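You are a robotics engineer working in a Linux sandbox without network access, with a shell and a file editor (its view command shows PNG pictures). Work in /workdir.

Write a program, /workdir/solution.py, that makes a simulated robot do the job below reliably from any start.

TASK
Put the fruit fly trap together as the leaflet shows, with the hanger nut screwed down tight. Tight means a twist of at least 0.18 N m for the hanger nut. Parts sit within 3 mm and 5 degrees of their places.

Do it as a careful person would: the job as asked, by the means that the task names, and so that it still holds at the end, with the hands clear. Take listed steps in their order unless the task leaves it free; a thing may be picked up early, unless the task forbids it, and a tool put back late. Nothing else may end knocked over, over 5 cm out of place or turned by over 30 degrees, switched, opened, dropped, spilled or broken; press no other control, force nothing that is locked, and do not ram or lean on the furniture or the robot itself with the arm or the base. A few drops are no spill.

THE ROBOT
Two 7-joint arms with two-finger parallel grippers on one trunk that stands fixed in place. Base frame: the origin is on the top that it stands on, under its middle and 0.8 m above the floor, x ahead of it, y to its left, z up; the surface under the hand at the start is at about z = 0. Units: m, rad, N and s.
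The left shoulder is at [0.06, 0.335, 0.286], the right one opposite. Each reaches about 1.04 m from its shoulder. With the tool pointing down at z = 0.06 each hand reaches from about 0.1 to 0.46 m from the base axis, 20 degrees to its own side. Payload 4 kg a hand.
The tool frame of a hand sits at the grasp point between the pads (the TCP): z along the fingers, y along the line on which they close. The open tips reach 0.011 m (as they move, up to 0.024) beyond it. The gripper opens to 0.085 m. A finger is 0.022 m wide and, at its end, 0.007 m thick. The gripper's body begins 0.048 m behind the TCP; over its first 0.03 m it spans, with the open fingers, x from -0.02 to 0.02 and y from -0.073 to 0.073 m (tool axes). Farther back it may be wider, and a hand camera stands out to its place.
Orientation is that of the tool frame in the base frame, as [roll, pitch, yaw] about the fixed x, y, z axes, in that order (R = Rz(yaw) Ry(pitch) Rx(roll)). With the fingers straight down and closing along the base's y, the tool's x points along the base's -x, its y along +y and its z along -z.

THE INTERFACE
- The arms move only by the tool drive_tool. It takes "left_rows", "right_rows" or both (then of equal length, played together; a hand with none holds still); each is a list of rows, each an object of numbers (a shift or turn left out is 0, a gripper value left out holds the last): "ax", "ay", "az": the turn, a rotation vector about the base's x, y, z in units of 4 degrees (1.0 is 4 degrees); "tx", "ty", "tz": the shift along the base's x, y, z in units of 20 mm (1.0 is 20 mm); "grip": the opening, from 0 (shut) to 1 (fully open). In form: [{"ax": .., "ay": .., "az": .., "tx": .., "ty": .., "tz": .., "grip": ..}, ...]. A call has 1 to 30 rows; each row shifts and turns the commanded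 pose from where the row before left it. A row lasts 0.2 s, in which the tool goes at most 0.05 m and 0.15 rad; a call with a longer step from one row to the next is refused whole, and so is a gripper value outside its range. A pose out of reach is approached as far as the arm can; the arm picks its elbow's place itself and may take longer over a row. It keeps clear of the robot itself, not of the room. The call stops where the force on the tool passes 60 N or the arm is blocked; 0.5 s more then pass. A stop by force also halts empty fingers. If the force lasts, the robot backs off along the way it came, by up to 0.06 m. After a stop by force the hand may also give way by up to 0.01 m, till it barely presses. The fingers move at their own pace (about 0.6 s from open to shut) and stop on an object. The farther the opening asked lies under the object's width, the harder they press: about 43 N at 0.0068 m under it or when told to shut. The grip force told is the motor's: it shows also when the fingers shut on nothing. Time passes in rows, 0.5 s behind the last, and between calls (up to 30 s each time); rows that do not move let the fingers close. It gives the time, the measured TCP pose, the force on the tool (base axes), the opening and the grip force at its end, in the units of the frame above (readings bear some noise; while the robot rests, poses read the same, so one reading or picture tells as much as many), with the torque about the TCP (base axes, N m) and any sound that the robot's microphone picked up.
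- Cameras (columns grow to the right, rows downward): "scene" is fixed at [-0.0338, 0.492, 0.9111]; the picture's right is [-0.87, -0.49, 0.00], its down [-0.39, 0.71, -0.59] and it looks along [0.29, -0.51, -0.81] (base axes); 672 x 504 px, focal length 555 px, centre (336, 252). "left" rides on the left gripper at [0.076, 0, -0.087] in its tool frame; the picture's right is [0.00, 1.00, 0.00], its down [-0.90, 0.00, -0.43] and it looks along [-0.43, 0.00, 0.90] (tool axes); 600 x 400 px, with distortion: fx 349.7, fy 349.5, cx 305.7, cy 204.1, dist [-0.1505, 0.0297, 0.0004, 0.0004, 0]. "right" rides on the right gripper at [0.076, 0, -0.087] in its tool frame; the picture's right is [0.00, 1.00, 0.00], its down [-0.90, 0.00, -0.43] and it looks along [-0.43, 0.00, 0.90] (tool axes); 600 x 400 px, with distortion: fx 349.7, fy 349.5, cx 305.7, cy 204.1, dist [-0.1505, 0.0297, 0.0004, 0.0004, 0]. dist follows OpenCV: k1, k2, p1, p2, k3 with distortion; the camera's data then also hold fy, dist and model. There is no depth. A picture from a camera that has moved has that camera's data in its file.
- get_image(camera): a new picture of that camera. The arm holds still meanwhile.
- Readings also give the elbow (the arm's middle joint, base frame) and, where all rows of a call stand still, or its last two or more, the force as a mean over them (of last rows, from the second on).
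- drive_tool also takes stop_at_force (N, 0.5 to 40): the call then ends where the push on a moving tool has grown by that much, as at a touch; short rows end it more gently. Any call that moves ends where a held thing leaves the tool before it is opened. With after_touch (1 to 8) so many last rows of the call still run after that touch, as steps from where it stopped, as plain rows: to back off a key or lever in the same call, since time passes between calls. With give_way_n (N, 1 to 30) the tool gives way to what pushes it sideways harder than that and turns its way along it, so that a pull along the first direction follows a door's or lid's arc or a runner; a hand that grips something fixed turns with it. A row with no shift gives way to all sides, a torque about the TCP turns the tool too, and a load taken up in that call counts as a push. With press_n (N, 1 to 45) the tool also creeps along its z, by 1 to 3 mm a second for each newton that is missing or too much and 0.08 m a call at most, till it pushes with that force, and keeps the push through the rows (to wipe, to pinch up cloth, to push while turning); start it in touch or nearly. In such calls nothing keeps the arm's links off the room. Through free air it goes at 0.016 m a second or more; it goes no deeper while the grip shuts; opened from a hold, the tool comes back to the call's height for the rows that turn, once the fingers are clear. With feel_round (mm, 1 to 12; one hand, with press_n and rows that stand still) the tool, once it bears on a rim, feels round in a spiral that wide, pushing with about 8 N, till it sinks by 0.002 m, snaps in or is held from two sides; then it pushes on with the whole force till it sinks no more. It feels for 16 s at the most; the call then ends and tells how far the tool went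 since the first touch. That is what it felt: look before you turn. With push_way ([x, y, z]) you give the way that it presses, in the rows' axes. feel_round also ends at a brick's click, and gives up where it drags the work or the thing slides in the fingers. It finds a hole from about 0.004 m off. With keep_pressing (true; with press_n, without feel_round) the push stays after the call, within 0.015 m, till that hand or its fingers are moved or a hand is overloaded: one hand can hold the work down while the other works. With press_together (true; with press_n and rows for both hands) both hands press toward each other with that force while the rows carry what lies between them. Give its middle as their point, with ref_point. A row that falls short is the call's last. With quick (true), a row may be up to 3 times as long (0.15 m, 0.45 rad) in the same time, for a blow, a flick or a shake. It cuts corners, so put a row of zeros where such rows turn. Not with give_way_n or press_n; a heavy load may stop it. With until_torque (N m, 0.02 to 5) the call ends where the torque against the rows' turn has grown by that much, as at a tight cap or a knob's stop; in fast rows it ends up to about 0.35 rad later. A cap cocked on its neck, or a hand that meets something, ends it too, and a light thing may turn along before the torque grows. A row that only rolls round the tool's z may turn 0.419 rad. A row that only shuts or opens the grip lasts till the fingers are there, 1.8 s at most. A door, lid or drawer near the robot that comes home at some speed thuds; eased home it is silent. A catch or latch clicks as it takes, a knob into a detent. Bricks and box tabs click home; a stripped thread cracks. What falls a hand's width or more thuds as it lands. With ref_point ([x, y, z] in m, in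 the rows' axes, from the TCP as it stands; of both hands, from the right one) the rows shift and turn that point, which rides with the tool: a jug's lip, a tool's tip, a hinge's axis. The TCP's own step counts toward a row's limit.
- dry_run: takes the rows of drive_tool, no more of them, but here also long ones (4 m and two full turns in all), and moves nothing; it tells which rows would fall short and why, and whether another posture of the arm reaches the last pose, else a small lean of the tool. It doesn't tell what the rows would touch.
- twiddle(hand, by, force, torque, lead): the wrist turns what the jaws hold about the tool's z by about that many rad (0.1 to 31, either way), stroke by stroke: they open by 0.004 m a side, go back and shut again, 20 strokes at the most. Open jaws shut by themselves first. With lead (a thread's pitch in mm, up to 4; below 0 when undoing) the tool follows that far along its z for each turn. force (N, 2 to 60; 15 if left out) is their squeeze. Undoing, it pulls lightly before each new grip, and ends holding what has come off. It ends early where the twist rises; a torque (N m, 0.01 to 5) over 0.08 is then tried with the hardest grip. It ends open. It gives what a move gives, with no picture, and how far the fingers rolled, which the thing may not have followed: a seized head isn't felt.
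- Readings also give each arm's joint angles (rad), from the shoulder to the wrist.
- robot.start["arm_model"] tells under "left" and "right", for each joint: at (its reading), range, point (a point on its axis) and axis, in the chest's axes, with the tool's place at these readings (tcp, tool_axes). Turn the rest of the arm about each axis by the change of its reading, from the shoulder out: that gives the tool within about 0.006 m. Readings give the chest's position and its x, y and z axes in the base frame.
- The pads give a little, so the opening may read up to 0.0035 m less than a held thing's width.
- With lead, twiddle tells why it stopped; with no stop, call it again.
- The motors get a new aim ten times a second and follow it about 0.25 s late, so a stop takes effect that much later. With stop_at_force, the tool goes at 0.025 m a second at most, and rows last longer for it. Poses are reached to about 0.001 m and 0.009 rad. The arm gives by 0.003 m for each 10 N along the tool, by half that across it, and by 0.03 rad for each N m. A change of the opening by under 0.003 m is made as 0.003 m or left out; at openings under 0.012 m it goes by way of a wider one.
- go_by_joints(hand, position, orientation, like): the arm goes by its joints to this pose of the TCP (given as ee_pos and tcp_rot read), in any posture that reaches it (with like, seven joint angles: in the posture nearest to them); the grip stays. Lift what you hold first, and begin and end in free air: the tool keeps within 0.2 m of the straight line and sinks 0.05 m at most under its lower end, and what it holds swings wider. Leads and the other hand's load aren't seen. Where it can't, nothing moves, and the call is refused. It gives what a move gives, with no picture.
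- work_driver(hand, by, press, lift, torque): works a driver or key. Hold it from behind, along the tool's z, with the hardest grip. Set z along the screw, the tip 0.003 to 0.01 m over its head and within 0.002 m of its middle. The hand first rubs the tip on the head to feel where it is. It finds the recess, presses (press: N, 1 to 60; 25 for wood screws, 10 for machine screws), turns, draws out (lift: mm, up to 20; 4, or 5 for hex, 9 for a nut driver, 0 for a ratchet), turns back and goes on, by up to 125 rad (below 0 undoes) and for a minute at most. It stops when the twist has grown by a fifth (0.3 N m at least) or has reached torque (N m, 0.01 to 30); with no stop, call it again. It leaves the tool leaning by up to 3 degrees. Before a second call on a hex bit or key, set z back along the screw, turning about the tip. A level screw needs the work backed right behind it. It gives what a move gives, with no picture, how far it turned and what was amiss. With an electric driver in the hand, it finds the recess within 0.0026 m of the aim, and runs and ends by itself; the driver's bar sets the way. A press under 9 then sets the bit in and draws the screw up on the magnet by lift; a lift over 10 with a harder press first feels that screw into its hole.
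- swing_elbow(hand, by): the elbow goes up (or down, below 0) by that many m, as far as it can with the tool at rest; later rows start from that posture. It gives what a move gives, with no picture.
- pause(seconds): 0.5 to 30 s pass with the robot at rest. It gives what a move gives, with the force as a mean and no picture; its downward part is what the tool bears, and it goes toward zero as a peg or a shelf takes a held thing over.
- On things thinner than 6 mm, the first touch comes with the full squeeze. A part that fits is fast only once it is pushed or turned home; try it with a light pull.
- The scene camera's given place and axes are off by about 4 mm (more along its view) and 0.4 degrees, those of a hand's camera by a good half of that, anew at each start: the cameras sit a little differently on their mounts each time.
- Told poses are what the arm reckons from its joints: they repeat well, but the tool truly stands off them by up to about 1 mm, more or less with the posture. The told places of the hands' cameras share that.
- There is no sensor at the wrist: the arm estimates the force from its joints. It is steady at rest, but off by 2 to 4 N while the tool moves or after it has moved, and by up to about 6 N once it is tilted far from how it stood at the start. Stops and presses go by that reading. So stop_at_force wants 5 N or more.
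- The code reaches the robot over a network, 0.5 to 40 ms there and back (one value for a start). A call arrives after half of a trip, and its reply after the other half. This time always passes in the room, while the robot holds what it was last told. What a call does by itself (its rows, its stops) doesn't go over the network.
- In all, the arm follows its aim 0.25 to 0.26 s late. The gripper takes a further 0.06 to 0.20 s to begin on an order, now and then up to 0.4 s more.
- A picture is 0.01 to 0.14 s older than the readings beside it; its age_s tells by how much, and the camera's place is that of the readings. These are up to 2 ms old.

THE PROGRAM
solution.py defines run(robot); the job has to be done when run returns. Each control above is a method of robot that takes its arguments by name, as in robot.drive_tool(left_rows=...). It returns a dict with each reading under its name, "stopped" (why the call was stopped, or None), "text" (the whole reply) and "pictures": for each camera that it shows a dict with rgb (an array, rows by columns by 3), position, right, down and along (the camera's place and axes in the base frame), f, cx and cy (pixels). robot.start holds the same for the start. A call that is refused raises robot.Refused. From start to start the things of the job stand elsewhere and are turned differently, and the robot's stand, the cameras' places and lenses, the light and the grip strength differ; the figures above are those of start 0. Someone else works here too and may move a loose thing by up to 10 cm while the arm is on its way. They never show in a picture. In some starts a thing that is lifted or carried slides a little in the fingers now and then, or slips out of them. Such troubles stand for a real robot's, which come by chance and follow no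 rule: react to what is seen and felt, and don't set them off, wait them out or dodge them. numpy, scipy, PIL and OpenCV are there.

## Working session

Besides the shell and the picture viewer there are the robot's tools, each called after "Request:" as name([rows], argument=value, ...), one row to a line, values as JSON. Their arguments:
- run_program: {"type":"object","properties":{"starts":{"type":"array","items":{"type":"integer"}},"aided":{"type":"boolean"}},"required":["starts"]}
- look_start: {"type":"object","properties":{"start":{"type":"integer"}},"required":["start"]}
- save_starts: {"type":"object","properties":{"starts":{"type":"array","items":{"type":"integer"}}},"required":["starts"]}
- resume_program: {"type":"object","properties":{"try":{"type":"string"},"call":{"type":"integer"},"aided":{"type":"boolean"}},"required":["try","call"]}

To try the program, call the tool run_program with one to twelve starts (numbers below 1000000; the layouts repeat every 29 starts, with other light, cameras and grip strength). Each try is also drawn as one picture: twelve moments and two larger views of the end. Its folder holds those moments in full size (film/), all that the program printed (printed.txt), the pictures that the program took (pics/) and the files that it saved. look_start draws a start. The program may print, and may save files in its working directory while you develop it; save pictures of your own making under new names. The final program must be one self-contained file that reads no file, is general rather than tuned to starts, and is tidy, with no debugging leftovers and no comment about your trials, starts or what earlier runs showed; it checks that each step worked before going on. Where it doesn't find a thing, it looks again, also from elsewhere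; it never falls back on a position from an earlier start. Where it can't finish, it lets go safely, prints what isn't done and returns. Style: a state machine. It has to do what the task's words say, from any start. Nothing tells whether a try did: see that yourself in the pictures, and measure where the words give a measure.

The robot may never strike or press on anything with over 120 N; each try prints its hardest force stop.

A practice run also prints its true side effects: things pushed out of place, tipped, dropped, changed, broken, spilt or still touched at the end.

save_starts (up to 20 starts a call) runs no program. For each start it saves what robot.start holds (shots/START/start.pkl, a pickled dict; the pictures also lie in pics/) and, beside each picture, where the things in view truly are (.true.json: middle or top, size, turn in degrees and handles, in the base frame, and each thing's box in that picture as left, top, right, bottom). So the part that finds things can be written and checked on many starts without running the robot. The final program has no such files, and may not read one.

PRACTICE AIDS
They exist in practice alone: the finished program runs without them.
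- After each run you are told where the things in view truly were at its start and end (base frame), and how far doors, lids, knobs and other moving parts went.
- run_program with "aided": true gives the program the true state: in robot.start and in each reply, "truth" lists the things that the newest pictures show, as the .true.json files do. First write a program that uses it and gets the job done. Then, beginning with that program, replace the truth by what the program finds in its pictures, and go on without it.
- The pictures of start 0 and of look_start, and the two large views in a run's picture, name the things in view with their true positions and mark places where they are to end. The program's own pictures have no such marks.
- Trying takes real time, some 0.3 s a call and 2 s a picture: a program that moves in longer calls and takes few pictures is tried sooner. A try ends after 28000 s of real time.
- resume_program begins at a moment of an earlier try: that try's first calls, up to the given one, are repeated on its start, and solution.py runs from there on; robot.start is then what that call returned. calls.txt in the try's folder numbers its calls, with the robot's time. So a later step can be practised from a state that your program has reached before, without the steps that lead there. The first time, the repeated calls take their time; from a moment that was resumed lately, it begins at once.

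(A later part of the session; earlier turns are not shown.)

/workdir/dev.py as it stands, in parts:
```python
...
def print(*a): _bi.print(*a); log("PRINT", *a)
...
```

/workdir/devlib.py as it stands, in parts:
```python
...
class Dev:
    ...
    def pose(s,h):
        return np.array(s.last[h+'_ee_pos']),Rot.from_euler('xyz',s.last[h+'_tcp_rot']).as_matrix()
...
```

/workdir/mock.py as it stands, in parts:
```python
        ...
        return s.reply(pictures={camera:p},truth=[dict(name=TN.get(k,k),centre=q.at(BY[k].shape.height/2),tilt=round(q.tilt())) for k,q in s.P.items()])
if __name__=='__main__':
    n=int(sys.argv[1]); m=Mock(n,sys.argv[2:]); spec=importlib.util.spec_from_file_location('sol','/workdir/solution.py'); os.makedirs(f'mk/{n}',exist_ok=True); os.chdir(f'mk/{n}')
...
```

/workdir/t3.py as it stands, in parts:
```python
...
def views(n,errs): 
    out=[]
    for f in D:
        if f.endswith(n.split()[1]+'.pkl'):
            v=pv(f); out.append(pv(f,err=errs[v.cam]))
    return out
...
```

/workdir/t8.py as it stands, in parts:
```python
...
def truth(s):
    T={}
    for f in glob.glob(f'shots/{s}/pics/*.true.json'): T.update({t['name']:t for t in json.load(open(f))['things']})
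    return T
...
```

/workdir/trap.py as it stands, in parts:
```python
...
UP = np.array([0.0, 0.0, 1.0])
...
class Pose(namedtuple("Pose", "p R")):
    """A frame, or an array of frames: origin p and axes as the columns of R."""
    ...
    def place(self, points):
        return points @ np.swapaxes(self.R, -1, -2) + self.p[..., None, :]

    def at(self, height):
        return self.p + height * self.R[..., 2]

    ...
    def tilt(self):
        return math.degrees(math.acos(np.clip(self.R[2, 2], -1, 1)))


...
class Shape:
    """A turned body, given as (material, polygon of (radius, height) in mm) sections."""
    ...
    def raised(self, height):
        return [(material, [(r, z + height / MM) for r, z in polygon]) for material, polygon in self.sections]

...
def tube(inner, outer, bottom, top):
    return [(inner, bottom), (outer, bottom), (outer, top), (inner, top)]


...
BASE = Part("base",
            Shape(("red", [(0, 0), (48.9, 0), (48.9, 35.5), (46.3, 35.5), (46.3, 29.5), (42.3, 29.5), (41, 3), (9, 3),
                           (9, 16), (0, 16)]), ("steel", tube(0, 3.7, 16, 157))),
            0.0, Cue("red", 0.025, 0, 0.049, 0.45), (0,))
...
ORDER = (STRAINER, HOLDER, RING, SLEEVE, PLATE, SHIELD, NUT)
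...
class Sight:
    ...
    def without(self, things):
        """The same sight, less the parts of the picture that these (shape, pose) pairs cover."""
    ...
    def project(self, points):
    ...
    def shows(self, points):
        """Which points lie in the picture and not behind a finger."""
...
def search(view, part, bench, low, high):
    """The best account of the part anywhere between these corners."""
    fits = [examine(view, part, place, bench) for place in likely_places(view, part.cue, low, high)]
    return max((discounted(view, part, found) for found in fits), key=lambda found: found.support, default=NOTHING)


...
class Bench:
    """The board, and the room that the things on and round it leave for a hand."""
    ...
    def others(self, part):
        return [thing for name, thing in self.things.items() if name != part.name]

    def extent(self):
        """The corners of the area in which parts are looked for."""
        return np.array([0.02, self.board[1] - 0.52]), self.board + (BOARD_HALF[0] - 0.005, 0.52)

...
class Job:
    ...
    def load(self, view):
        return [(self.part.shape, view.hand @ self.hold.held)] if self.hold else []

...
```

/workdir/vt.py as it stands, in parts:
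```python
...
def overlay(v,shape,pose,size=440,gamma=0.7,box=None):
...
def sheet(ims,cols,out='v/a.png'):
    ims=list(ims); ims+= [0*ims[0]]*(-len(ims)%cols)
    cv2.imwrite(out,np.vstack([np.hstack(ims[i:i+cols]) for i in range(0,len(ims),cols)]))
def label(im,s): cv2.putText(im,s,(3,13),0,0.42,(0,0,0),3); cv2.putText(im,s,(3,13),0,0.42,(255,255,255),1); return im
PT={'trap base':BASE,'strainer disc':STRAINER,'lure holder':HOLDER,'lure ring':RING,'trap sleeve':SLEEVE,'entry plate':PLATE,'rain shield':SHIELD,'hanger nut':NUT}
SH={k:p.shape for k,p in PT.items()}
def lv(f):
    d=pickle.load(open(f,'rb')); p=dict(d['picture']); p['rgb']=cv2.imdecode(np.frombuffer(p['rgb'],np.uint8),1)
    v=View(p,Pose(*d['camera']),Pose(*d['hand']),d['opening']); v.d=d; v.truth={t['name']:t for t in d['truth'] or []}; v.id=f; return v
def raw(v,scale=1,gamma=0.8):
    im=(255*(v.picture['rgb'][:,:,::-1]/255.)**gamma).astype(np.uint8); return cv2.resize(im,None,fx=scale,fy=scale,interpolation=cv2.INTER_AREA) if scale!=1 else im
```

View /workdir/runs/024_start14/film.png

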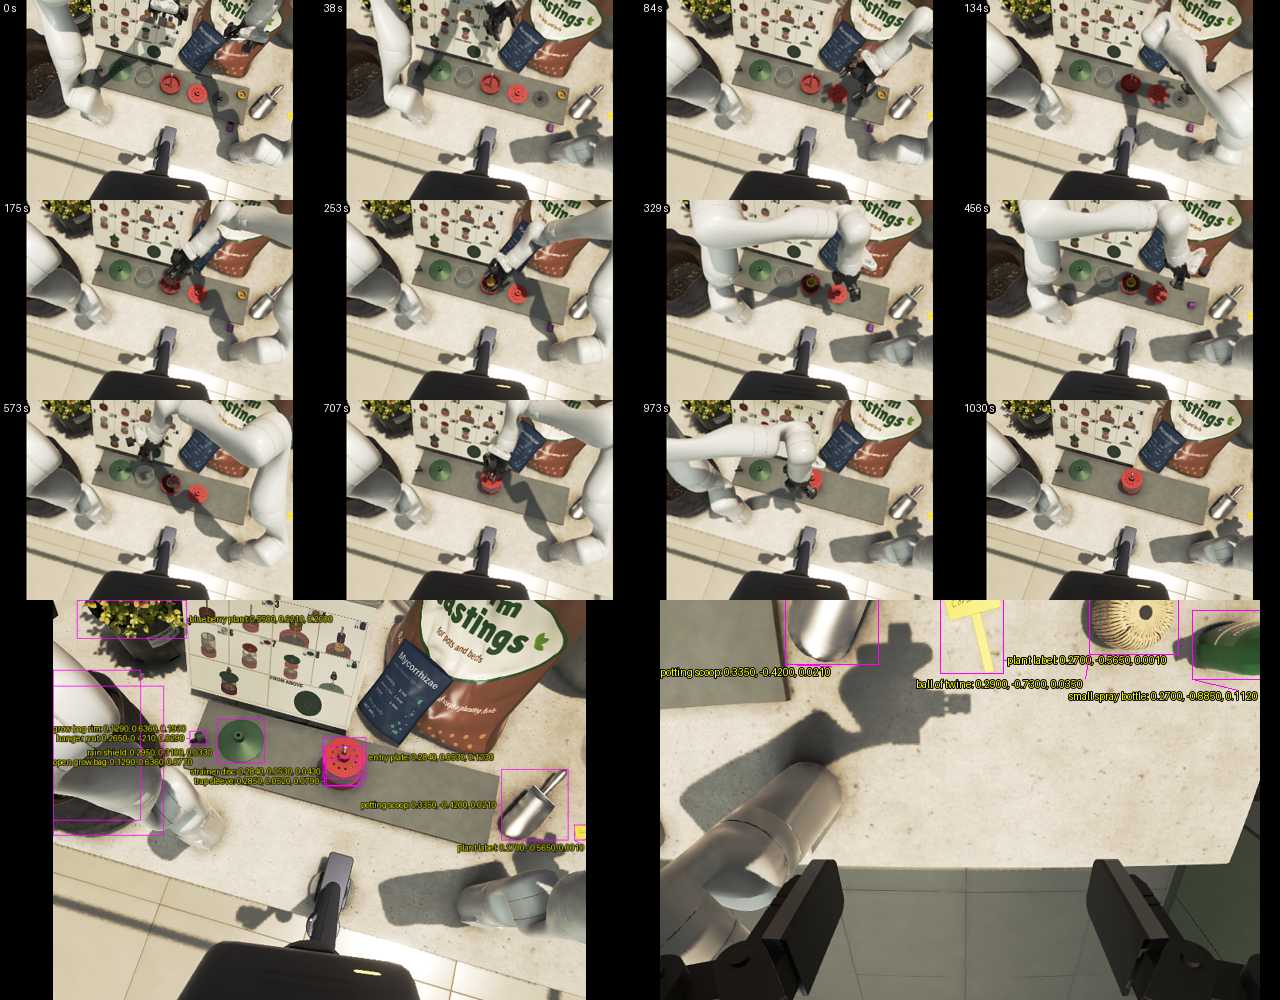

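```bash
cd /workdir; cut -c1-165 runs/024_start3/log.txt | grep -v "go_by" | awk '$1=="[194" || f {f=1; print}' | grep -v "search\|grip" | head -50; echo; cut -c1-165 runs/024_start14/log.txt | grep -v "grip \[" | awk '/STATE approach/ {f=1} f' | grep -v "go_by" | head -120
```

```text
[194   344]   fit measure_held [46] sleeve sup 0.58 [259.7, 180.5, 113.5] d [0.2, 0.0, -0.6] t0.2 ERR [1.7, 1.6, 0.5] tilt 0/0 
[194   344]   fit measure_held [46] sleeve sup 0.58 [259.7, 180.5, 113.5] d [0.2, 0.0, -0.6] t0.2 ERR [1.7, 1.6, 0.5] tilt 0/0 
[196   350]    drive r {'stop_at_force': 6}  [233.2, 145.8, 96.5] h135 F [-2.4, 0.2, -1.0] Tz 0.05 op 0.0052 
[197   352]    drive r {'stop_at_force': 6}  [233.9, 146.3, 88.2] h135 F [-2.1, 0.2, 0.3] Tz 0.13 op 0.0052 stopped in row 7 (right hand): the force on the tool chan
[199   354] STATE approach sleeve right 22 cost 0.8 cpu 35 real 419 board [235.2, 56.3]
[204   360] STATE grasp sleeve right 22 cost 0.3 cpu 37 real 426 board 
[207   368]    drive r {'stop_at_force': 6}  [301.6, 197.7, 87.7] h120 F [-3.2, -0.2, -0.2] Tz -0.15 op 0.0216 
[208   368]   fit grasp [48] sleeve sup 0.57 [261.1, 181.3, 15.6] d [0.6, 0.4, -0.0] t0.1 ERR [2.1, 2.2, 0.6] tilt 0/0 
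[210   370] STATE align sleeve right 22 cost 0.3 cpu 37 real 436 board 
[216   377]   fit measure_held [50] sleeve sup 0.44 [117.1, -84.0, 190.4] d [-0.3, -1.5, -1.8] t1.1 ERR [-0.6, 0.5, -2.6] tilt 1/2 
[216   377]   fit measure_held [50] sleeve sup 0.44 [117.1, -84.1, 190.4] d [-1.1, -0.7, -1.9] t1.1 ERR [-0.5, 0.5, -2.6] tilt 1/2 
[216   377]   fit find_trap [49, 50] base sup 0.45 [234.0, 54.5, 15.9] d [-0.4, 0.4, 0.9] t0.0 ERR [-0.0, 1.5, 1.4] tilt 0/0 
[216   377]   fit find_trap [49, 50] base sup 0.45 [234.0, 54.5, 15.9] d [-0.4, 0.4, 0.9] t0.0 ERR [-0.0, 1.5, 1.4] tilt 0/0 
[216   377] PRINT sleeve, align: the trap is not to be seen
[216   377] STATE recover sleeve right 22 cost 0.1 cpu 38 real 447 board 
[217   379] STATE align sleeve right 22 cost 0.1 cpu 38 real 449 board 
[222   385]   fit measure_held [52] sleeve sup 0.55 [271.0, 133.2, 188.7] d [0.6, -0.5, -1.3] t0.5 ERR [0.8, -1.6, -4.3] tilt 1/1 
[222   385]   fit measure_held [52] sleeve sup 0.72 [270.8, 135.8, 192.5] d [0.1, 0.9, 2.5] t0.9 ERR [1.1, 1.3, -0.5] tilt 1/1 
[222   385]   fit find_trap [51, 52] base sup 0.46 [234.3, 53.9, 16.0] d [-0.1, -0.3, 1.0] t0.0 ERR [0.3, 0.9, 1.5] tilt 0/0 
[222   385] STATE thread sleeve right 22 cost 0.2 cpu 39 real 459 board 
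[225   388]   fit measure_held [53] sleeve sup 0.67 [233.8, 53.3, 179.7] d [-0.1, -0.1, -0.0] t0.2 ERR [0.9, 1.4, -0.3] tilt 0/0 
[225   388]   fit measure_held [53] sleeve sup 0.67 [233.8, 53.3, 179.7] d [-0.1, -0.1, -0.0] t0.2 ERR [0.9, 1.4, -0.3] tilt 0/0 
[227   392]    drive r {'stop_at_force': 6}  [249.7, 91.8, 225.1] h165 F [-1.9, -0.9, 0.2] Tz 0.2 op 0.0052 
[229   398]    drive r {'stop_at_force': 6}  [249.5, 91.9, 125.1] h165 F [-1.7, -0.7, -1.0] Tz 0.04 op 0.0052 
[230   400]    drive r {'stop_at_force': 6}  [249.8, 92.1, 117.7] h165 F [-2.5, -1.1, 4.4] Tz 0.11 op 0.0052 
[231   401] STATE inspect sleeve right 22 cost 0.2 cpu 39 real 486 board 
[236   407]   fit find_trap [54, 55] base sup 0.42 [233.8, 54.1, 15.6] d [-0.4, 0.3, 0.6] t0.0 ERR [-0.2, 1.1, 0.1] tilt 0/0 
[236   407]   fit find_trap [54, 55] base sup 0.37 [234.0, 54.1, 15.9] d [-0.3, 0.2, 0.9] t0.0 ERR [-0.0, 1.1, 0.4] tilt 0/0 
[236   407]   fit find_trap [54, 55] base sup 0.42 [233.8, 54.1, 15.6] d [-0.4, 0.3, 0.6] t0.0 ERR [-0.2, 1.1, 0.1] tilt 0/0 
[236   407]   fit find_trap [54, 55] base sup 0.37 [234.0, 54.1, 15.9] d [-0.3, 0.2, 0.9] t0.0 ERR [-0.0, 1.1, 0.4] tilt 0/0 
[236   407] PRINT sleeve, inspect: the trap is not to be seen
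[236   407] STATE recover sleeve right 22 cost 0.2 cpu 41 real 498 board 
[238   410] STATE approach sleeve right 22 cost 0.2 cpu 41 real 500 board [235.2, 56.3]
[238   410] STATE locate sleeve right 22 cost 0.2 cpu 41 real 500 board 
[266   466] PRINT sleeve, locate: the sleeve is not to be seen
[266   466] STATE recover sleeve left  cost 0.0 cpu 47 real 559 board 
[267   467] STATE locate sleeve left  cost 0.0 cpu 47 real 561 board 
[299   551] PRINT sleeve, locate: the sleeve is not to be seen
[299   551] STATE recover sleeve right  cost 0.2 cpu 54 real 645 board 
[301   554] STATE locate sleeve right  cost 0.2 cpu 54 real 647 board 
[328   614] PRINT sleeve, locate: the sleeve is not to be seen
[328   614] STATE recover sleeve left  cost 0.4 cpu 60 real 707 board 
[329   615] STATE locate sleeve left  cost 0.4 cpu 60 real 708 board 
[356   668] PRINT sleeve, locate: the sleeve is not to be seen
[356   668] STATE recover sleeve right  cost 0.2 cpu 67 real 762 board 
[357   670] STATE locate sleeve right  cost 0.2 cpu 67 real 763 board 
[387   751] PRINT sleeve, locate: the sleeve is not to be seen
[390   758] PRINT Not done: sleeve, entry plate, rain shield, hanger nut.

[ 47    96] STATE approach strainer disc right  cost 0.4 cpu 13 real 96 board [284.8, 55.2]
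[ 51   113]   search v14 entry plate sup 0.92 [277.2, -82.7, 31.5] t0 ERR [-0.8, -0.7, 0.5] tilt 0/0
[ 51   113]   search v14 strainer disc sup 0.34 [285.4, -191.8, 35.6] t16 ERR [0.4, 3.2, 8.6] tilt 16/0
[ 51   113] PRINT strainer disc, approach: it is not where it was seen
[ 51   113] STATE recover strainer disc right 37 cost 0.7 cpu 15 real 109 board 
[ 53   116] STATE locate strainer disc right 37 cost 0.7 cpu 15 real 110 board 
[ 56   121]   search v15 strainer disc sup 0.57 [284.4, -196.6, 27.2] t0 ERR [-0.6, -1.6, 0.2] tilt 0/0
[ 56   121] STATE approach strainer disc right  cost 0.1 cpu 15 real 116 board [284.8, 55.2]
[ 60   136]   search v16 lure holder sup 0.85 [329.2, -289.3, 24.8] t0 ERR [-0.8, -1.3, -0.2] tilt 0/0
[ 60   136]   search v16 strainer disc sup 0.53 [283.7, -196.1, 27.5] t0 ERR [-1.3, -1.1, 0.5] tilt 0/0
[ 60   136] STATE grasp strainer disc right 37 cost 0.8 cpu 17 real 129 board 
[ 63   144]    drive r {'stop_at_force': 6}  [283.9, -187.6, 47.8] h-90 F [-0.2, -0.4, 1.3] Tz 0.23 op 0.0396 
[ 64   144]   fit grasp [17] strainer disc sup 0.58 [284.0, -195.7, 15.5] d [0.3, 0.5, 0.1] t0.0 ERR [-1.0, -0.7, 0.5] tilt 0/0 
[ 66   146] STATE align strainer disc right 37 cost 0.8 cpu 17 real 139 board 
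[ 73   167]   fit measure_held [19] strainer disc sup 0.61 [427.9, 108.4, 232.6] d [0.3, -2.1, 0.5] t0.9 ERR [-0.3, -0.5, 0.6] tilt 1/0 
[ 73   167]   fit measure_held [19] strainer disc sup 0.61 [427.9, 108.4, 232.6] d [0.3, 0.4, 0.9] t0.9 ERR [-0.3, -0.6, 0.6] tilt 1/0 
[ 73   167]   fit find_trap [18, 19] base sup 0.76 [284.1, 53.6, 16.1] d [0.1, -0.3, 0.3] t0.0 ERR [-0.9, -1.4, 1.6] tilt 0/0 
[ 73   167] STATE thread strainer disc right 37 cost 0.5 cpu 18 real 164 board 
[ 76   171]   fit measure_held [20] strainer disc sup 0.61 [284.3, 54.0, 179.4] d [-0.0, 0.0, -0.1] t0.7 ERR [-0.6, -1.2, 0.4] tilt 1/1 
[ 76   171]   fit measure_held [20] strainer disc sup 0.61 [284.3, 54.0, 179.4] d [-0.0, 0.0, -0.1] t0.7 ERR [-0.6, -1.2, 0.4] tilt 1/1 
[ 78   175]    drive r {'stop_at_force': 6}  [290.0, 49.2, 183.9] h135 F [2.4, 0.1, 1.5] Tz 0.2 op 0.0201 
[ 80   181]    drive r {'stop_at_force': 6}  [289.8, 49.8, 74.2] h135 F [2.0, 0.2, 1.3] Tz 0.09 op 0.0201 
[ 81   182]    drive r {'stop_at_force': 6}  [290.0, 49.6, 66.3] h135 F [1.1, 1.0, 1.3] Tz 0.4 op 0.0201 
[ 82   183] STATE inspect strainer disc right 37 cost 0.5 cpu 18 real 184 board 
[ 87   190]   fit find_trap [21, 22] base sup 0.59 [283.8, 54.0, 15.9] d [-0.4, 0.5, 0.9] t0.0 ERR [-1.2, -1.0, 0.4] tilt 0/0 
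[ 87   190]   fit inspect [21, 22] strainer disc sup 0.55 [283.6, 54.0, 32.0] d [-0.2, -0.0, 1.0] t0.2 ERR [-0.4, -1.0, 1.0] tilt 0/0 
[ 87   190]   fit inspect [21, 22] strainer disc sup 0.55 [283.6, 54.0, 32.1] d [-0.1, -0.0, -4.9] t0.2 ERR [-0.4, -1.0, 1.1] tilt 0/0 
[ 87   190]   fit inspect [21, 22] strainer disc sup 0.40 [283.4, 53.5, 43.8] d [-0.4, -0.6, 0.8] t3.3 ERR [-0.2, -1.0, 12.8] tilt 3/0 
[ 87   190] PRINT strainer disc: in place
[ 87   190] STATE approach lure holder right 37 cost 0.5 cpu 18 real 191 board [284.8, 55.2]
[ 92   207]   search v23 lure holder sup 0.88 [329.1, -288.9, 25.6] t0 ERR [-0.9, -0.9, 0.6] tilt 0/0
[ 92   207] STATE grasp lure holder right 37 cost 1.5 cpu 20 real 207 board 
[ 95   215]    drive r {'stop_at_force': 6}  [329.1, -281.2, 42.0] h-90 F [0.4, -1.3, 1.4] Tz -0.05 op 0.06 
[ 96   215]   fit grasp [24] lure holder sup 0.86 [329.0, -288.7, 15.5] d [-0.1, 0.2, -0.0] t0.1 ERR [-1.0, -0.7, 0.5] tilt 0/0 
[ 98   217] STATE align lure holder right 37 cost 1.5 cpu 20 real 218 board 
[105   238]   fit measure_held [26] lure holder sup 0.27 [428.4, 109.7, 237.5] d [0.6, 0.2, -0.2] t0.5 ERR [-0.6, 1.8, -0.5] tilt 1/1 
[105   238]   fit measure_held [26] lure holder sup 0.82 [428.7, 107.1, 238.1] d [-0.4, -0.0, 1.0] t0.4 ERR [-0.3, -0.9, 0.1] tilt 0/1 
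[105   238]   fit find_trap [25, 26] base sup 0.59 [283.6, 53.7, 16.3] d [-0.2, -0.3, 1.3] t0.0 ERR [-1.4, -1.3, 0.8] tilt 0/0 
[105   238] STATE thread lure holder right 37 cost 0.5 cpu 20 real 248 board 
[108   241]   fit measure_held [27] lure holder sup 0.79 [283.4, 52.9, 179.6] d [-0.1, -0.2, -0.1] t0.2 ERR [-0.6, -1.1, -0.4] tilt 0/1 
[108   241]   fit measure_held [27] lure holder sup 0.79 [283.4, 52.9, 179.6] d [-0.1, -0.2, -0.1] t0.2 ERR [-0.6, -1.1, -0.4] tilt 0/1 
[110   245]    drive r {'stop_at_force': 6}  [288.4, 50.4, 178.7] h135 F [2.0, 0.3, 1.7] Tz 0.25 op 0.0417 
[112   251]    drive r {'stop_at_force': 6}  [288.2, 50.2, 88.3] h135 F [1.8, 1.1, 0.9] Tz 0.27 op 0.0417 
[113   252]    drive r {'stop_at_force': 6}  [288.6, 50.2, 81.3] h135 F [1.8, 1.2, 3.1] Tz 0.35 op 0.0417 stopped in row 6 (right hand): the force on the tool change
[114   253] STATE inspect lure holder right 37 cost 0.5 cpu 20 real 271 board 
[119   260]   fit find_trap [28, 29] base sup 0.55 [283.3, 53.9, 15.6] d [-0.3, 0.2, 0.6] t0.0 ERR [-0.7, -1.1, 0.1] tilt 0/0 
[119   260]   fit inspect [28, 29] lure holder sup 0.69 [283.4, 53.3, 55.7] d [0.1, -0.6, 0.7] t0.2 ERR [-0.6, -0.7, 0.7] tilt 0/0 
[119   260]   fit inspect [28, 29] lure holder sup 0.69 [283.4, 53.3, 55.8] d [0.1, -0.6, -5.2] t0.2 ERR [-0.6, -0.7, 0.8] tilt 0/0 
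[119   260]   fit inspect [28, 29] lure holder sup 0.37 [282.8, 52.6, 70.9] d [-0.5, -1.3, 3.9] t0.7 ERR [-1.3, -1.4, 15.9] tilt 1/0 
[119   260] PRINT lure holder: in place
[119   260] STATE approach lure ring right 37 cost 0.5 cpu 21 real 278 board [284.8, 55.2]
[119   260] STATE locate lure ring right 37 cost 0.5 cpu 21 real 278 board 
[122   262]   search v30 lure ring sup 0.25 [156.0, -267.5, 24.5] t32 ERR [-2.0, 0.5, 9.5] tilt 32/90
[125   265]   search v31 lure ring sup 0.51 [158.1, -269.6, 14.4] t90 ERR [0.1, -1.6, -0.6] tilt 90/90
[125   265] STATE approach lure ring right  cost 0.1 cpu 21 real 284 board [284.8, 55.2]
[129   275]   search v32 lure ring sup 0.40 [158.3, -269.1, 15.0] t90 ERR [0.3, -1.1, 0.0] tilt 90/90
[129   275] PRINT lure ring, approach: it is not where it was seen
[129   275] STATE recover lure ring right 55 cost 2.4 cpu 22 real 292 board 
[131   278] STATE locate lure ring right 55 cost 2.4 cpu 22 real 294 board 
[134   280]   search v33 lure ring sup 0.60 [156.0, -269.6, 9.1] t88 ERR [-2.0, -1.6, -5.9] tilt 88/90
[134   280] STATE approach lure ring right  cost 0.3 cpu 22 real 297 board [284.8, 55.2]
[139   297] PRINT lure ring, approach: the left arm fell short of its goal
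[139   297] STATE recover lure ring left 90 cost 9.7 cpu 22 real 310 board 
[141   298] STATE locate lure ring left 90 cost 9.7 cpu 22 real 311 board 
[144   310]   search v34 lure ring sup 0.70 [155.1, -272.1, 9.2] t98 ERR [-2.9, -4.1, -5.8] tilt 98/90
[144   310] STATE approach lure ring left  cost 0.4 cpu 23 real 320 board [284.8, 55.2]
[148   322]   search v35 lure ring sup 0.48 [157.8, -269.1, 13.9] t90 ERR [-0.2, -1.1, -1.1] tilt 90/90
[148   322] PRINT lure ring, approach: it is not where it was seen
[148   322] STATE recover lure ring left 90 cost 11.7 cpu 23 real 330 board 
[150   325] STATE locate lure ring left 90 cost 11.7 cpu 23 real 332 board 
[154   333]   search v36 lure ring sup 0.76 [157.8, -270.7, 5.4] t91 ERR [-0.2, -2.7, -9.6] tilt 91/90
[154   333] STATE approach lure ring left  cost 0.5 cpu 23 real 339 board [284.8, 55.2]
[154   333] PRINT lure ring, approach: no pose of either hand will do
[154   333] STATE recover lure ring left  cost 0.5 cpu 23 real 339 board 
[155   334] STATE locate lure ring left  cost 0.5 cpu 23 real 340 board 
[158   343]   search v37 lure ring sup 0.49 [156.3, -271.7, 16.9] t92 ERR [-1.7, -3.7, 1.9] tilt 92/90
[170   360]   search v41 lure ring sup 0.31 [156.3, -271.6, 15.2] t84 ERR [-1.7, -3.6, 0.2] tilt 84/90
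[175   376]   search v42 lure ring sup 0.41 [148.3, -267.8, 17.0] t66 ERR [-9.7, 0.2, 2.0] tilt 66/90
[178   380]   search v43 lure ring sup 0.55 [157.5, -268.9, 14.3] t90 ERR [-0.5, -0.9, -0.7] tilt 90/90
[178   380] STATE approach lure ring right  cost 0.0 cpu 25 real 379 board [284.8, 55.2]
[182   385]   search v44 lure ring sup 0.43 [157.9, -268.8, 15.0] t90 ERR [-0.1, -0.8, -0.0] tilt 90/90
[182   385] PRINT lure ring, approach: it is not where it was seen
[182   385] STATE recover lure ring right 55 cost 5.3 cpu 26 real 384 board 
[184   387] STATE locate lure ring right 55 cost 5.3 cpu 26 real 386 board 
[187   397]   search v45 lure ring sup 0.67 [154.5, -266.5, 8.8] t97 ERR [-3.5, 1.5, -6.2] tilt 97/90
[187   397] STATE approach lure ring right  cost 1.1 cpu 26 real 394 board [284.8, 55.2]
[194   415]   search v46 lure ring sup 0.52 [158.1, -269.5, 14.1] t85 ERR [0.1, -1.5, -0.9] tilt 85/90
[199   421]   search v47 lure ring sup 0.60 [157.6, -269.1, 14.2] t90 ERR [-0.4, -1.1, -0.8] tilt 90/90
[199   421] STATE grasp lure ring left 55 cost 7.5 cpu 28 real 414 board 
[202   428]    drive l {'stop_at_force': 6}  [177.2, -268.6, 27.0] h1 F [0.2, 2.2, 1.2] Tz 0.19 op 0.0485 
[203   428]   fit grasp [48] lure ring sup 0.42 [142.8, -269.1, 15.6] d [1.2, 0.2, 1.4] t89.6 ERR [0.8, -0.9, 0.7] tilt 90/90 
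[206   432] STATE align lure ring left 55 cost 7.5 cpu 28 real 424 board 
[206   432] STATE set_down lure ring left 55 cost 7.5 cpu 28 real 424 board 
[207   432]   fit measure_held [49] lure ring sup 0.46 [140.4, -269.2, 45.4] d [-2.7, -0.5, 1.0] t91.6 ERR [-1.6, -1.0, -0.1] tilt 92/90 
[207   432]   fit measure_held [49] lure ring sup 0.50 [144.6, -269.0, 46.0] d [2.4, -0.3, -0.0] t88.9 ERR [2.6, -0.8, 1.3] tilt 89/90 
[212   446]   fit measure_held [50] lure ring sup 0.59 [259.9, -220.5, 111.8] d [0.3, -1.0, -2.6] t0.3 ERR [0.9, 0.5, -0.2] tilt 0/179 
[212   446]   fit measure_held [50] lure ring sup 0.59 [259.9, -220.5, 111.8] d [0.3, -1.0, -2.6] t0.3 ERR [0.9, 0.5, -0.2] tilt 0/179 
[214   449]    drive l {'stop_at_force': 6}  [256.6, -208.1, 122.3] h-75 F [-0.5, 2.3, -1.6] Tz 0.03 op 0.0 stopped in row 7 (left hand): the held thing left the too
[214   449] PRINT lure ring, set_down: it did not get down to the board
[214   449] STATE recover lure ring left 55 cost 2.1 cpu 31 real 450 board 
[217   452] STATE locate lure ring left 55 cost 2.1 cpu 31 real 452 board 
[220   457]   search v51 lure ring sup 0.70 [267.6, -255.3, 22.4] t93 ERR [-0.4, -4.3, -7.6] tilt 93/90
[220   457] STATE approach lure ring left  cost 0.2 cpu 31 real 457 board [284.8, 55.2]
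[224   464]   search v52 entry plate sup 0.79 [277.3, -82.3, 30.0] t0 ERR [-0.7, -0.3, -1.0] tilt 0/0
[224   464]   search v52 lure ring sup 0.50 [267.2, -251.8, 29.3] t90 ERR [-0.8, -0.8, -0.7] tilt 90/90
[224   464] PRINT lure ring, approach: it is not where it was seen
[224   464] STATE recover lure ring left 90 cost 8.4 cpu 32 real 464 board 
[226   467] STATE locate lure ring left 90 cost 8.4 cpu 32 real 465 board 
[229   474]   search v53 lure ring sup 0.72 [267.2, -253.5, 27.6] t94 ERR [-0.8, -2.5, -2.4] tilt 94/90
[229   474] STATE approach lure ring left  cost 0.8 cpu 32 real 473 board [284.8, 55.2]
[236   495]   search v54 entry plate sup 0.74 [277.2, -81.4, 31.0] t0 ERR [-0.8, 0.6, -0.0] tilt 0/0
[236   495]   search v54 sleeve sup 0.39 [229.7, 73.3, 56.7] t11 ERR [-55.3, -109.7, 7.7] tilt 11/0
[236   495]   search v54 hanger nut sup 0.42 [224.0, 381.4, 33.0] t17 ERR [-43.0, -41.6, 4.0] tilt 17/90
[236   495]   search v54 lure ring sup 0.49 [266.8, -251.8, 29.8] t90 ERR [-1.2, -0.8, -0.2] tilt 90/90
[236   495] PRINT lure ring, approach: it is not where it was seen
[236   495] STATE recover lure ring right 55 cost 4.2 cpu 34 real 490 board 
[238   498] STATE locate lure ring right 55 cost 4.2 cpu 34 real 493 board 
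[241   506]   search v55 lure ring sup 0.69 [266.5, -252.7, 29.2] t90 ERR [-1.5, -1.7, -0.8] tilt 90/90
[241   506] STATE approach lure ring right  cost 0.7 cpu 34 real 500 board [284.8, 55.2]
[245   519]   search v56 lure ring sup 0.64 [266.7, -252.8, 29.8] t90 ERR [-1.3, -1.8, -0.2] tilt 90/90
```

```bash
cd /workdir && cat > t12.py <<'EOF'
from vt import *
import sys
# crops around the true place of a part
run,name=sys.argv[1:3]; ids=list(map(int,sys.argv[3:])); ims=[]
for i in ids:
    v=lv(f'runs/{run}/v{i:03d}.pkl'); t=v.truth.get(name)
    if not t: continue
    c=np.array(t['centre']); r=max(PT[name].shape.radius,PT[name].shape.height/2)*1.5
    px=v.project(c+np.array([[0,0,0]])); h=r*350/np.linalg.norm(c-v.camera.p); size=320; s=size/2/h
    M=np.array([[s,0,size/2-s*px[0,0]],[0,s,size/2-s*px[0,1]]])
    ims.append(label(cv2.warpAffine(raw(v),M,(size,size),flags=cv2.INTER_CUBIC),f'{i} {v.d["state"]}'))
sheet(ims,4)
print(t)
EOF
python3 t12.py 024_start14 "lure ring" 31 32 33 35 36 44 47 48 49 50 52 54
```

```text
{'name': 'lure ring', 'centre': [0.268, -0.251, 0.03], 'size': [0.03, 0.03, 0.032], 'yaw': -165.0, 'tilt': 90, 'foot_top_z': [0.012, 0.048]}
```

View /workdir/v/a.png

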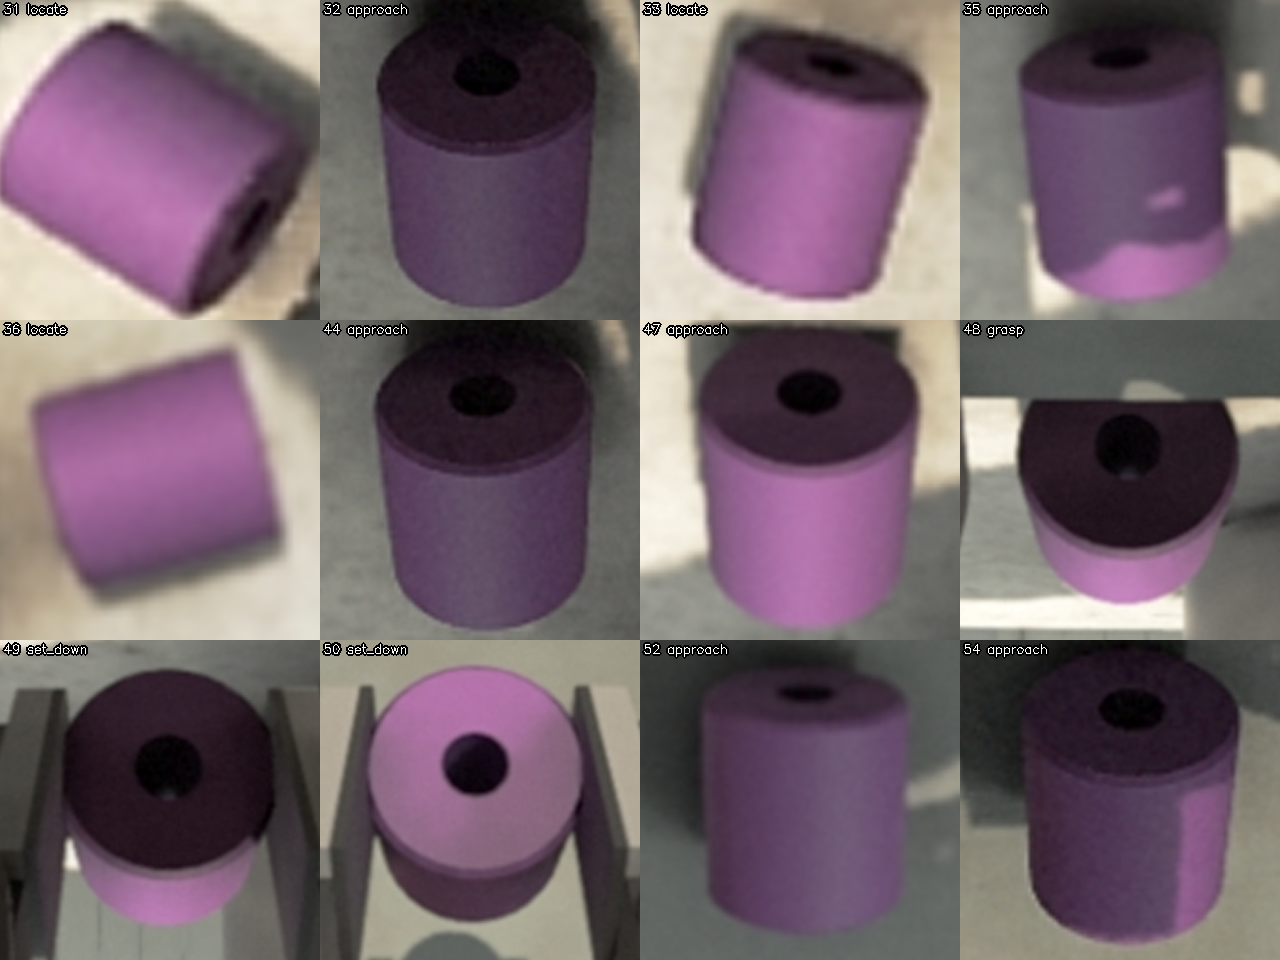

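```bash
cd /workdir && python3 t12.py 024_start3 "hanger nut" 6 35 36 37 41 47 40 42; cp v/a.png v/b.png; python3 - <<'EOF'
from vt import *
for r in ('024_start14','024_start3'):
    print(r,[ (i,lv(f).d['state'],lv(f).d['part'][:6]) for i,f in enumerate(sorted(glob.glob(f'runs/{r}/v*.pkl')),1) if lv(f).d['state'] in('thread','inspect')])
    for i in (6,35,47,100): 
        try: print(lv(f'runs/{r}/v{i:03d}.pkl').truth.get('hanger nut'))
        except: pass
EOF
```

```text
{'name': 'hanger nut', 'centre': [0.16, 0.196, 0.029], 'size': [0.028, 0.028, 0.037], 'yaw': -26.0, 'tilt': 90, 'foot_top_z': [0.012, 0.045]}
024_start14 [(20, 'thread', 'strain'), (21, 'inspect', 'strain'), (22, 'inspect', 'strain'), (27, 'thread', 'lure h'), (28, 'inspect', 'lure h'), (29, 'inspect', 'lure h'), (60, 'thread', 'lure r'), (61, 'inspect', 'lure r'), (62, 'inspect', 'lure r'), (67, 'thread', 'sleeve'), (68, 'inspect', 'sleeve'), (69, 'inspect', 'sleeve'), (82, 'thread', 'entry '), (83, 'inspect', 'entry '), (84, 'inspect', 'entry ')]
{'name': 'hanger nut', 'centre': [0.267, 0.423, 0.029], 'size': [0.028, 0.028, 0.037], 'yaw': 133.0, 'tilt': 90, 'foot_top_z': [0.015, 0.043]}
{'name': 'hanger nut', 'centre': [0.267, 0.423, 0.029], 'size': [0.028, 0.028, 0.037], 'yaw': 133.0, 'tilt': 90, 'foot_top_z': [0.015, 0.043]}
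{'name': 'hanger nut', 'centre': [0.267, 0.423, 0.029], 'size': [0.028, 0.028, 0.037], 'yaw': 133.0, 'tilt': 90, 'foot_top_z': [0.015, 0.043]}
{'name': 'hanger nut', 'centre': [0.265, 0.421, 0.029], 'size': [0.028, 0.028, 0.037], 'yaw': -136.0, 'tilt': 90, 'foot_top_z': [0.012, 0.045]}
024_start3 [(18, 'thread', 'strain'), (19, 'inspect', 'strain'), (20, 'inspect', 'strain'), (25, 'thread', 'lure h'), (26, 'inspect', 'lure h'), (27, 'inspect', 'lure h'), (32, 'thread', 'lure r'), (33, 'inspect', 'lure r'), (34, 'inspect', 'lure r'), (53, 'thread', 'sleeve'), (54, 'inspect', 'sleeve'), (55, 'inspect', 'sleeve')]
{'name': 'hanger nut', 'centre': [0.158, 0.198, 0.029], 'size': [0.028, 0.028, 0.037], 'yaw': 64.0, 'tilt': 90, 'foot_top_z': [0.015, 0.043]}
{'name': 'hanger nut', 'centre': [0.16, 0.196, 0.029], 'size': [0.028, 0.028, 0.037], 'yaw': -26.0, 'tilt': 90, 'foot_top_z': [0.012, 0.045]}
{'name': 'hanger nut', 'centre': [0.16, 0.196, 0.029], 'size': [0.028, 0.028, 0.037], 'yaw': -26.0, 'tilt': 90, 'foot_top_z': [0.012, 0.045]}
```

View /workdir/v/b.png

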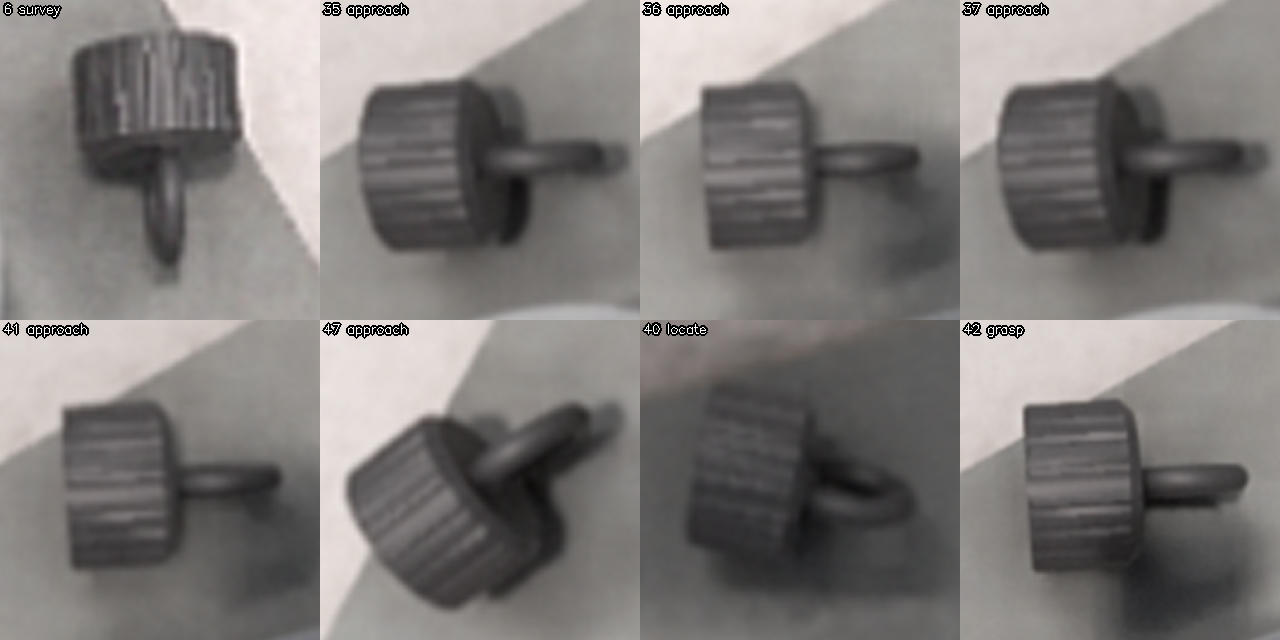

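```bash
cd /workdir && cat > bm.py <<'EOF'
"""dev: search benchmark on real views.  bm.py part-substring [runs-glob] [false]"""
from vt import *
import sys,time,os
BY={p.name:p for p in (BASE,)+ORDER}; TN={'base':'trap base','sleeve':'trap sleeve'}
def bench_of(v):
    b=Bench(); b.board=v.d['board']
    for k,p in v.d['things'].items():
        sh=BY[k].shape
        if k=='base': sh=Shape(*sh.sections,*[s for n in v.d['done'] for s in BY[n].shape.raised(BY[n].seat)])
        b.things[k]=(sh,Pose(*p))
    return b
def cases(part,pat,states=('survey','locate','approach'),every=1):
    k=0
    for f in sorted(glob.glob(f'runs/{pat}/v*.pkl')):
        d=pickle.load(open(f,'rb'))
        if d['state'] not in states or part.name in d['done'] or 'base' not in d['things']: continue
        t={t['name']:t for t in d['truth'] or []}.get(TN.get(part.name,part.name))
        if not t or t['centre'][2]>.06: continue
        k+=1
        if k%every: continue
        v=lv(f); c=np.array(t['centre']); r=max(part.shape.radius,.018)
        if v.shows(c+r*np.array([[1,0,0],[-1,0,0],[0,1,0],[0,-1,0],[0,0,0]])).mean()<1: continue
        yield v,bench_of(v),c,t
if __name__=='__main__':
    pat=sys.argv[2] if len(sys.argv)>2 else '02[4-9]*'; every=int(os.environ.get('EV',1))
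    for part in ORDER:
        if not any(s in part.name for s in sys.argv[1].split(',')): continue
        S=[];F=[];bad=[];t0=time.time();E=[]
        for v,b,c,t in cases(part,pat,every=every):
            w=v.without(b.others(part)); r=search(w,part,b,*b.extent()); id=v.id[5:-4].replace('_start','/').replace('/v',':')
            e=np.inf if r.pose is None else np.linalg.norm(r.pose.at(part.shape.height/2)-c); dt=99 if r.pose is None else abs((r.pose.tilt()%180 if part.two_ended else r.pose.tilt())-t.get('tilt',0)%(180 if part.two_ended else 360))
            if e<.0045 and min(dt,180-dt)<6: S.append(r.support); E.append(e)
            else: bad.append('%s e%.0f t%.0f s%.2f d%.2f'%(id,e*1e3,dt,r.support,np.linalg.norm(c-v.camera.p)))
            if 'false' in sys.argv:
                w=w.without([(Shape(('red',tube(0,part.shape.radius*1e3+12,0,45))),Pose(c-.022*UP,np.eye(3)))]); F.append((round(search(w,part,b,*b.extent()).support,2),id))
        print(part.name,'good',len(S),'bad',len(bad),'sup',np.percentile(S,[0,10,25,50,90]).round(2),'err %.1f'%(np.mean(E)*1e3),'%.1fs each'%((time.time()-t0)/(len(S)+len(bad))),'\n  false',sorted(F)[::-1][:6],'\n  ',bad[:24])
EOF
export OMP_NUM_THREADS=1; (python3 bm.py ring,strainer '024*' false > o1.txt & python3 bm.py nut '024*' false > o2.txt; wait; cat o1.txt o2.txt)
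```

```text
strainer disc good 12 bad 2 sup [0.39 0.4  0.42 0.53 0.71] err 2.1 2.4s each 
  false [(np.float64(0.27), '024/3:004'), (np.float64(0.25), '024/14:012'), (np.float64(0.23), '024/14:013'), (np.float64(0.22), '024/3:012'), (np.float64(0.22), '024/3:002'), (np.float64(0.21), '024/3:013')] 
   ['024/14:004 e5 t0 s0.57 d0.45', '024/14:005 e6 t0 s0.66 d0.52']
lure ring good 21 bad 13 sup [0.43 0.46 0.49 0.55 0.72] err 2.1 0.3s each 
  false [(0.0, '024/3:028'), (0.0, '024/3:014'), (0.0, '024/3:012'), (0.0, '024/3:011'), (0.0, '024/3:010'), (0.0, '024/3:009')] 
   ['024/14:002 e7 t66 s0.57 d0.50', '024/14:008 e7 t8 s0.47 d0.50', '024/14:015 e10 t30 s0.59 d0.38', '024/14:033 e6 t2 s0.60 d0.36', '024/14:034 e8 t8 s0.70 d0.40', '024/14:036 e10 t1 s0.76 d0.36', '024/14:045 e7 t7 s0.67 d0.40', '024/14:051 e9 t3 s0.70 d0.35', '024/3:002 e29 t0 s0.67 d0.33', '024/3:004 e17 t0 s0.74 d0.43', '024/3:008 e29 t0 s0.49 d0.33', '024/3:010 e4 t14 s0.87 d0.36', '024/3:011 e23 t0 s0.66 d0.46']
hanger nut good 23 bad 41 sup [0.59 0.63 0.66 0.69 0.81] err 1.4 1.7s each 
  false [(np.float64(0.77), '024/3:005'), (np.float64(0.65), '024/3:096'), (np.float64(0.65), '024/14:007'), (np.float64(0.64), '024/3:081'), (np.float64(0.63), '024/3:007'), (np.float64(0.62), '024/3:064')] 
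   ['024/14:039 e106 t2 s0.47 d0.34', '024/14:054 e484 t10 s0.45 d0.81', '024/14:090 e11 t90 s0.53 d0.42', '024/14:094 e13 t0 s0.63 d0.51', '024/14:096 e179 t0 s0.45 d0.36', '024/14:097 e163 t78 s0.52 d0.36', '024/14:098 e18 t73 s0.59 d0.49', '024/14:106 e10 t76 s0.64 d0.44', '024/14:111 e9 t73 s0.60 d0.42', '024/14:117 e175 t0 s0.46 d0.36', '024/14:118 e10 t90 s0.52 d0.36', '024/14:119 e16 t74 s0.61 d0.49', '024/14:124 e17 t69 s0.63 d0.62', '024/3:003 e205 t0 s0.45 d0.34', '024/3:004 e503 t0 s0.54 d0.46', '024/3:005 e384 t0 s0.77 d0.35', '024/3:007 e193 t12 s0.63 d0.41', '024/3:009 e261 t89 s0.38 d0.34', '024/3:010 e19 t6 s0.50 d0.46', '024/3:011 e267 t18 s0.52 d0.41', '024/3:035 e7 t11 s0.80 d0.28', '024/3:036 e16 t0 s0.47 d0.27', '024/3:037 e8 t10 s0.79 d0.28', '024/3:038 e16 t0 s0.46 d0.27']
```

```bash
cd /workdir && cat > ov.py <<'EOF'
from bm import *
part=next(p for p in ORDER if sys.argv[1] in p.name); ims=[]
for a in sys.argv[2:]:
    r,rest=a.split('/'); s,i=rest.split(':'); v=lv(f'runs/{r}_start{s}/v{int(i):03d}.pkl'); b=bench_of(v)
    f=search(v.without(b.others(part)),part,b,*b.extent())
    if f.pose is None: continue
    px=v.project(f.pose.place(np.vstack([part.shape.ring_points,[[0,0,part.shape.height]]]))); c=px.mean(0); box=c+(px-c)*1.7
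    ims.append(label(overlay(v,part.shape,f.pose,320,box=box),'%s s%.2f t%.0f'%(a,f.support,f.pose.tilt())))
sheet(ims,4)
EOF
python3 ov.py nut 024/14:90 024/14:94 024/14:98 024/14:106 024/14:119 024/3:5 024/3:7 024/3:10 024/3:35 024/3:36 024/3:4 024/14:97
```

```text
(no output)
```

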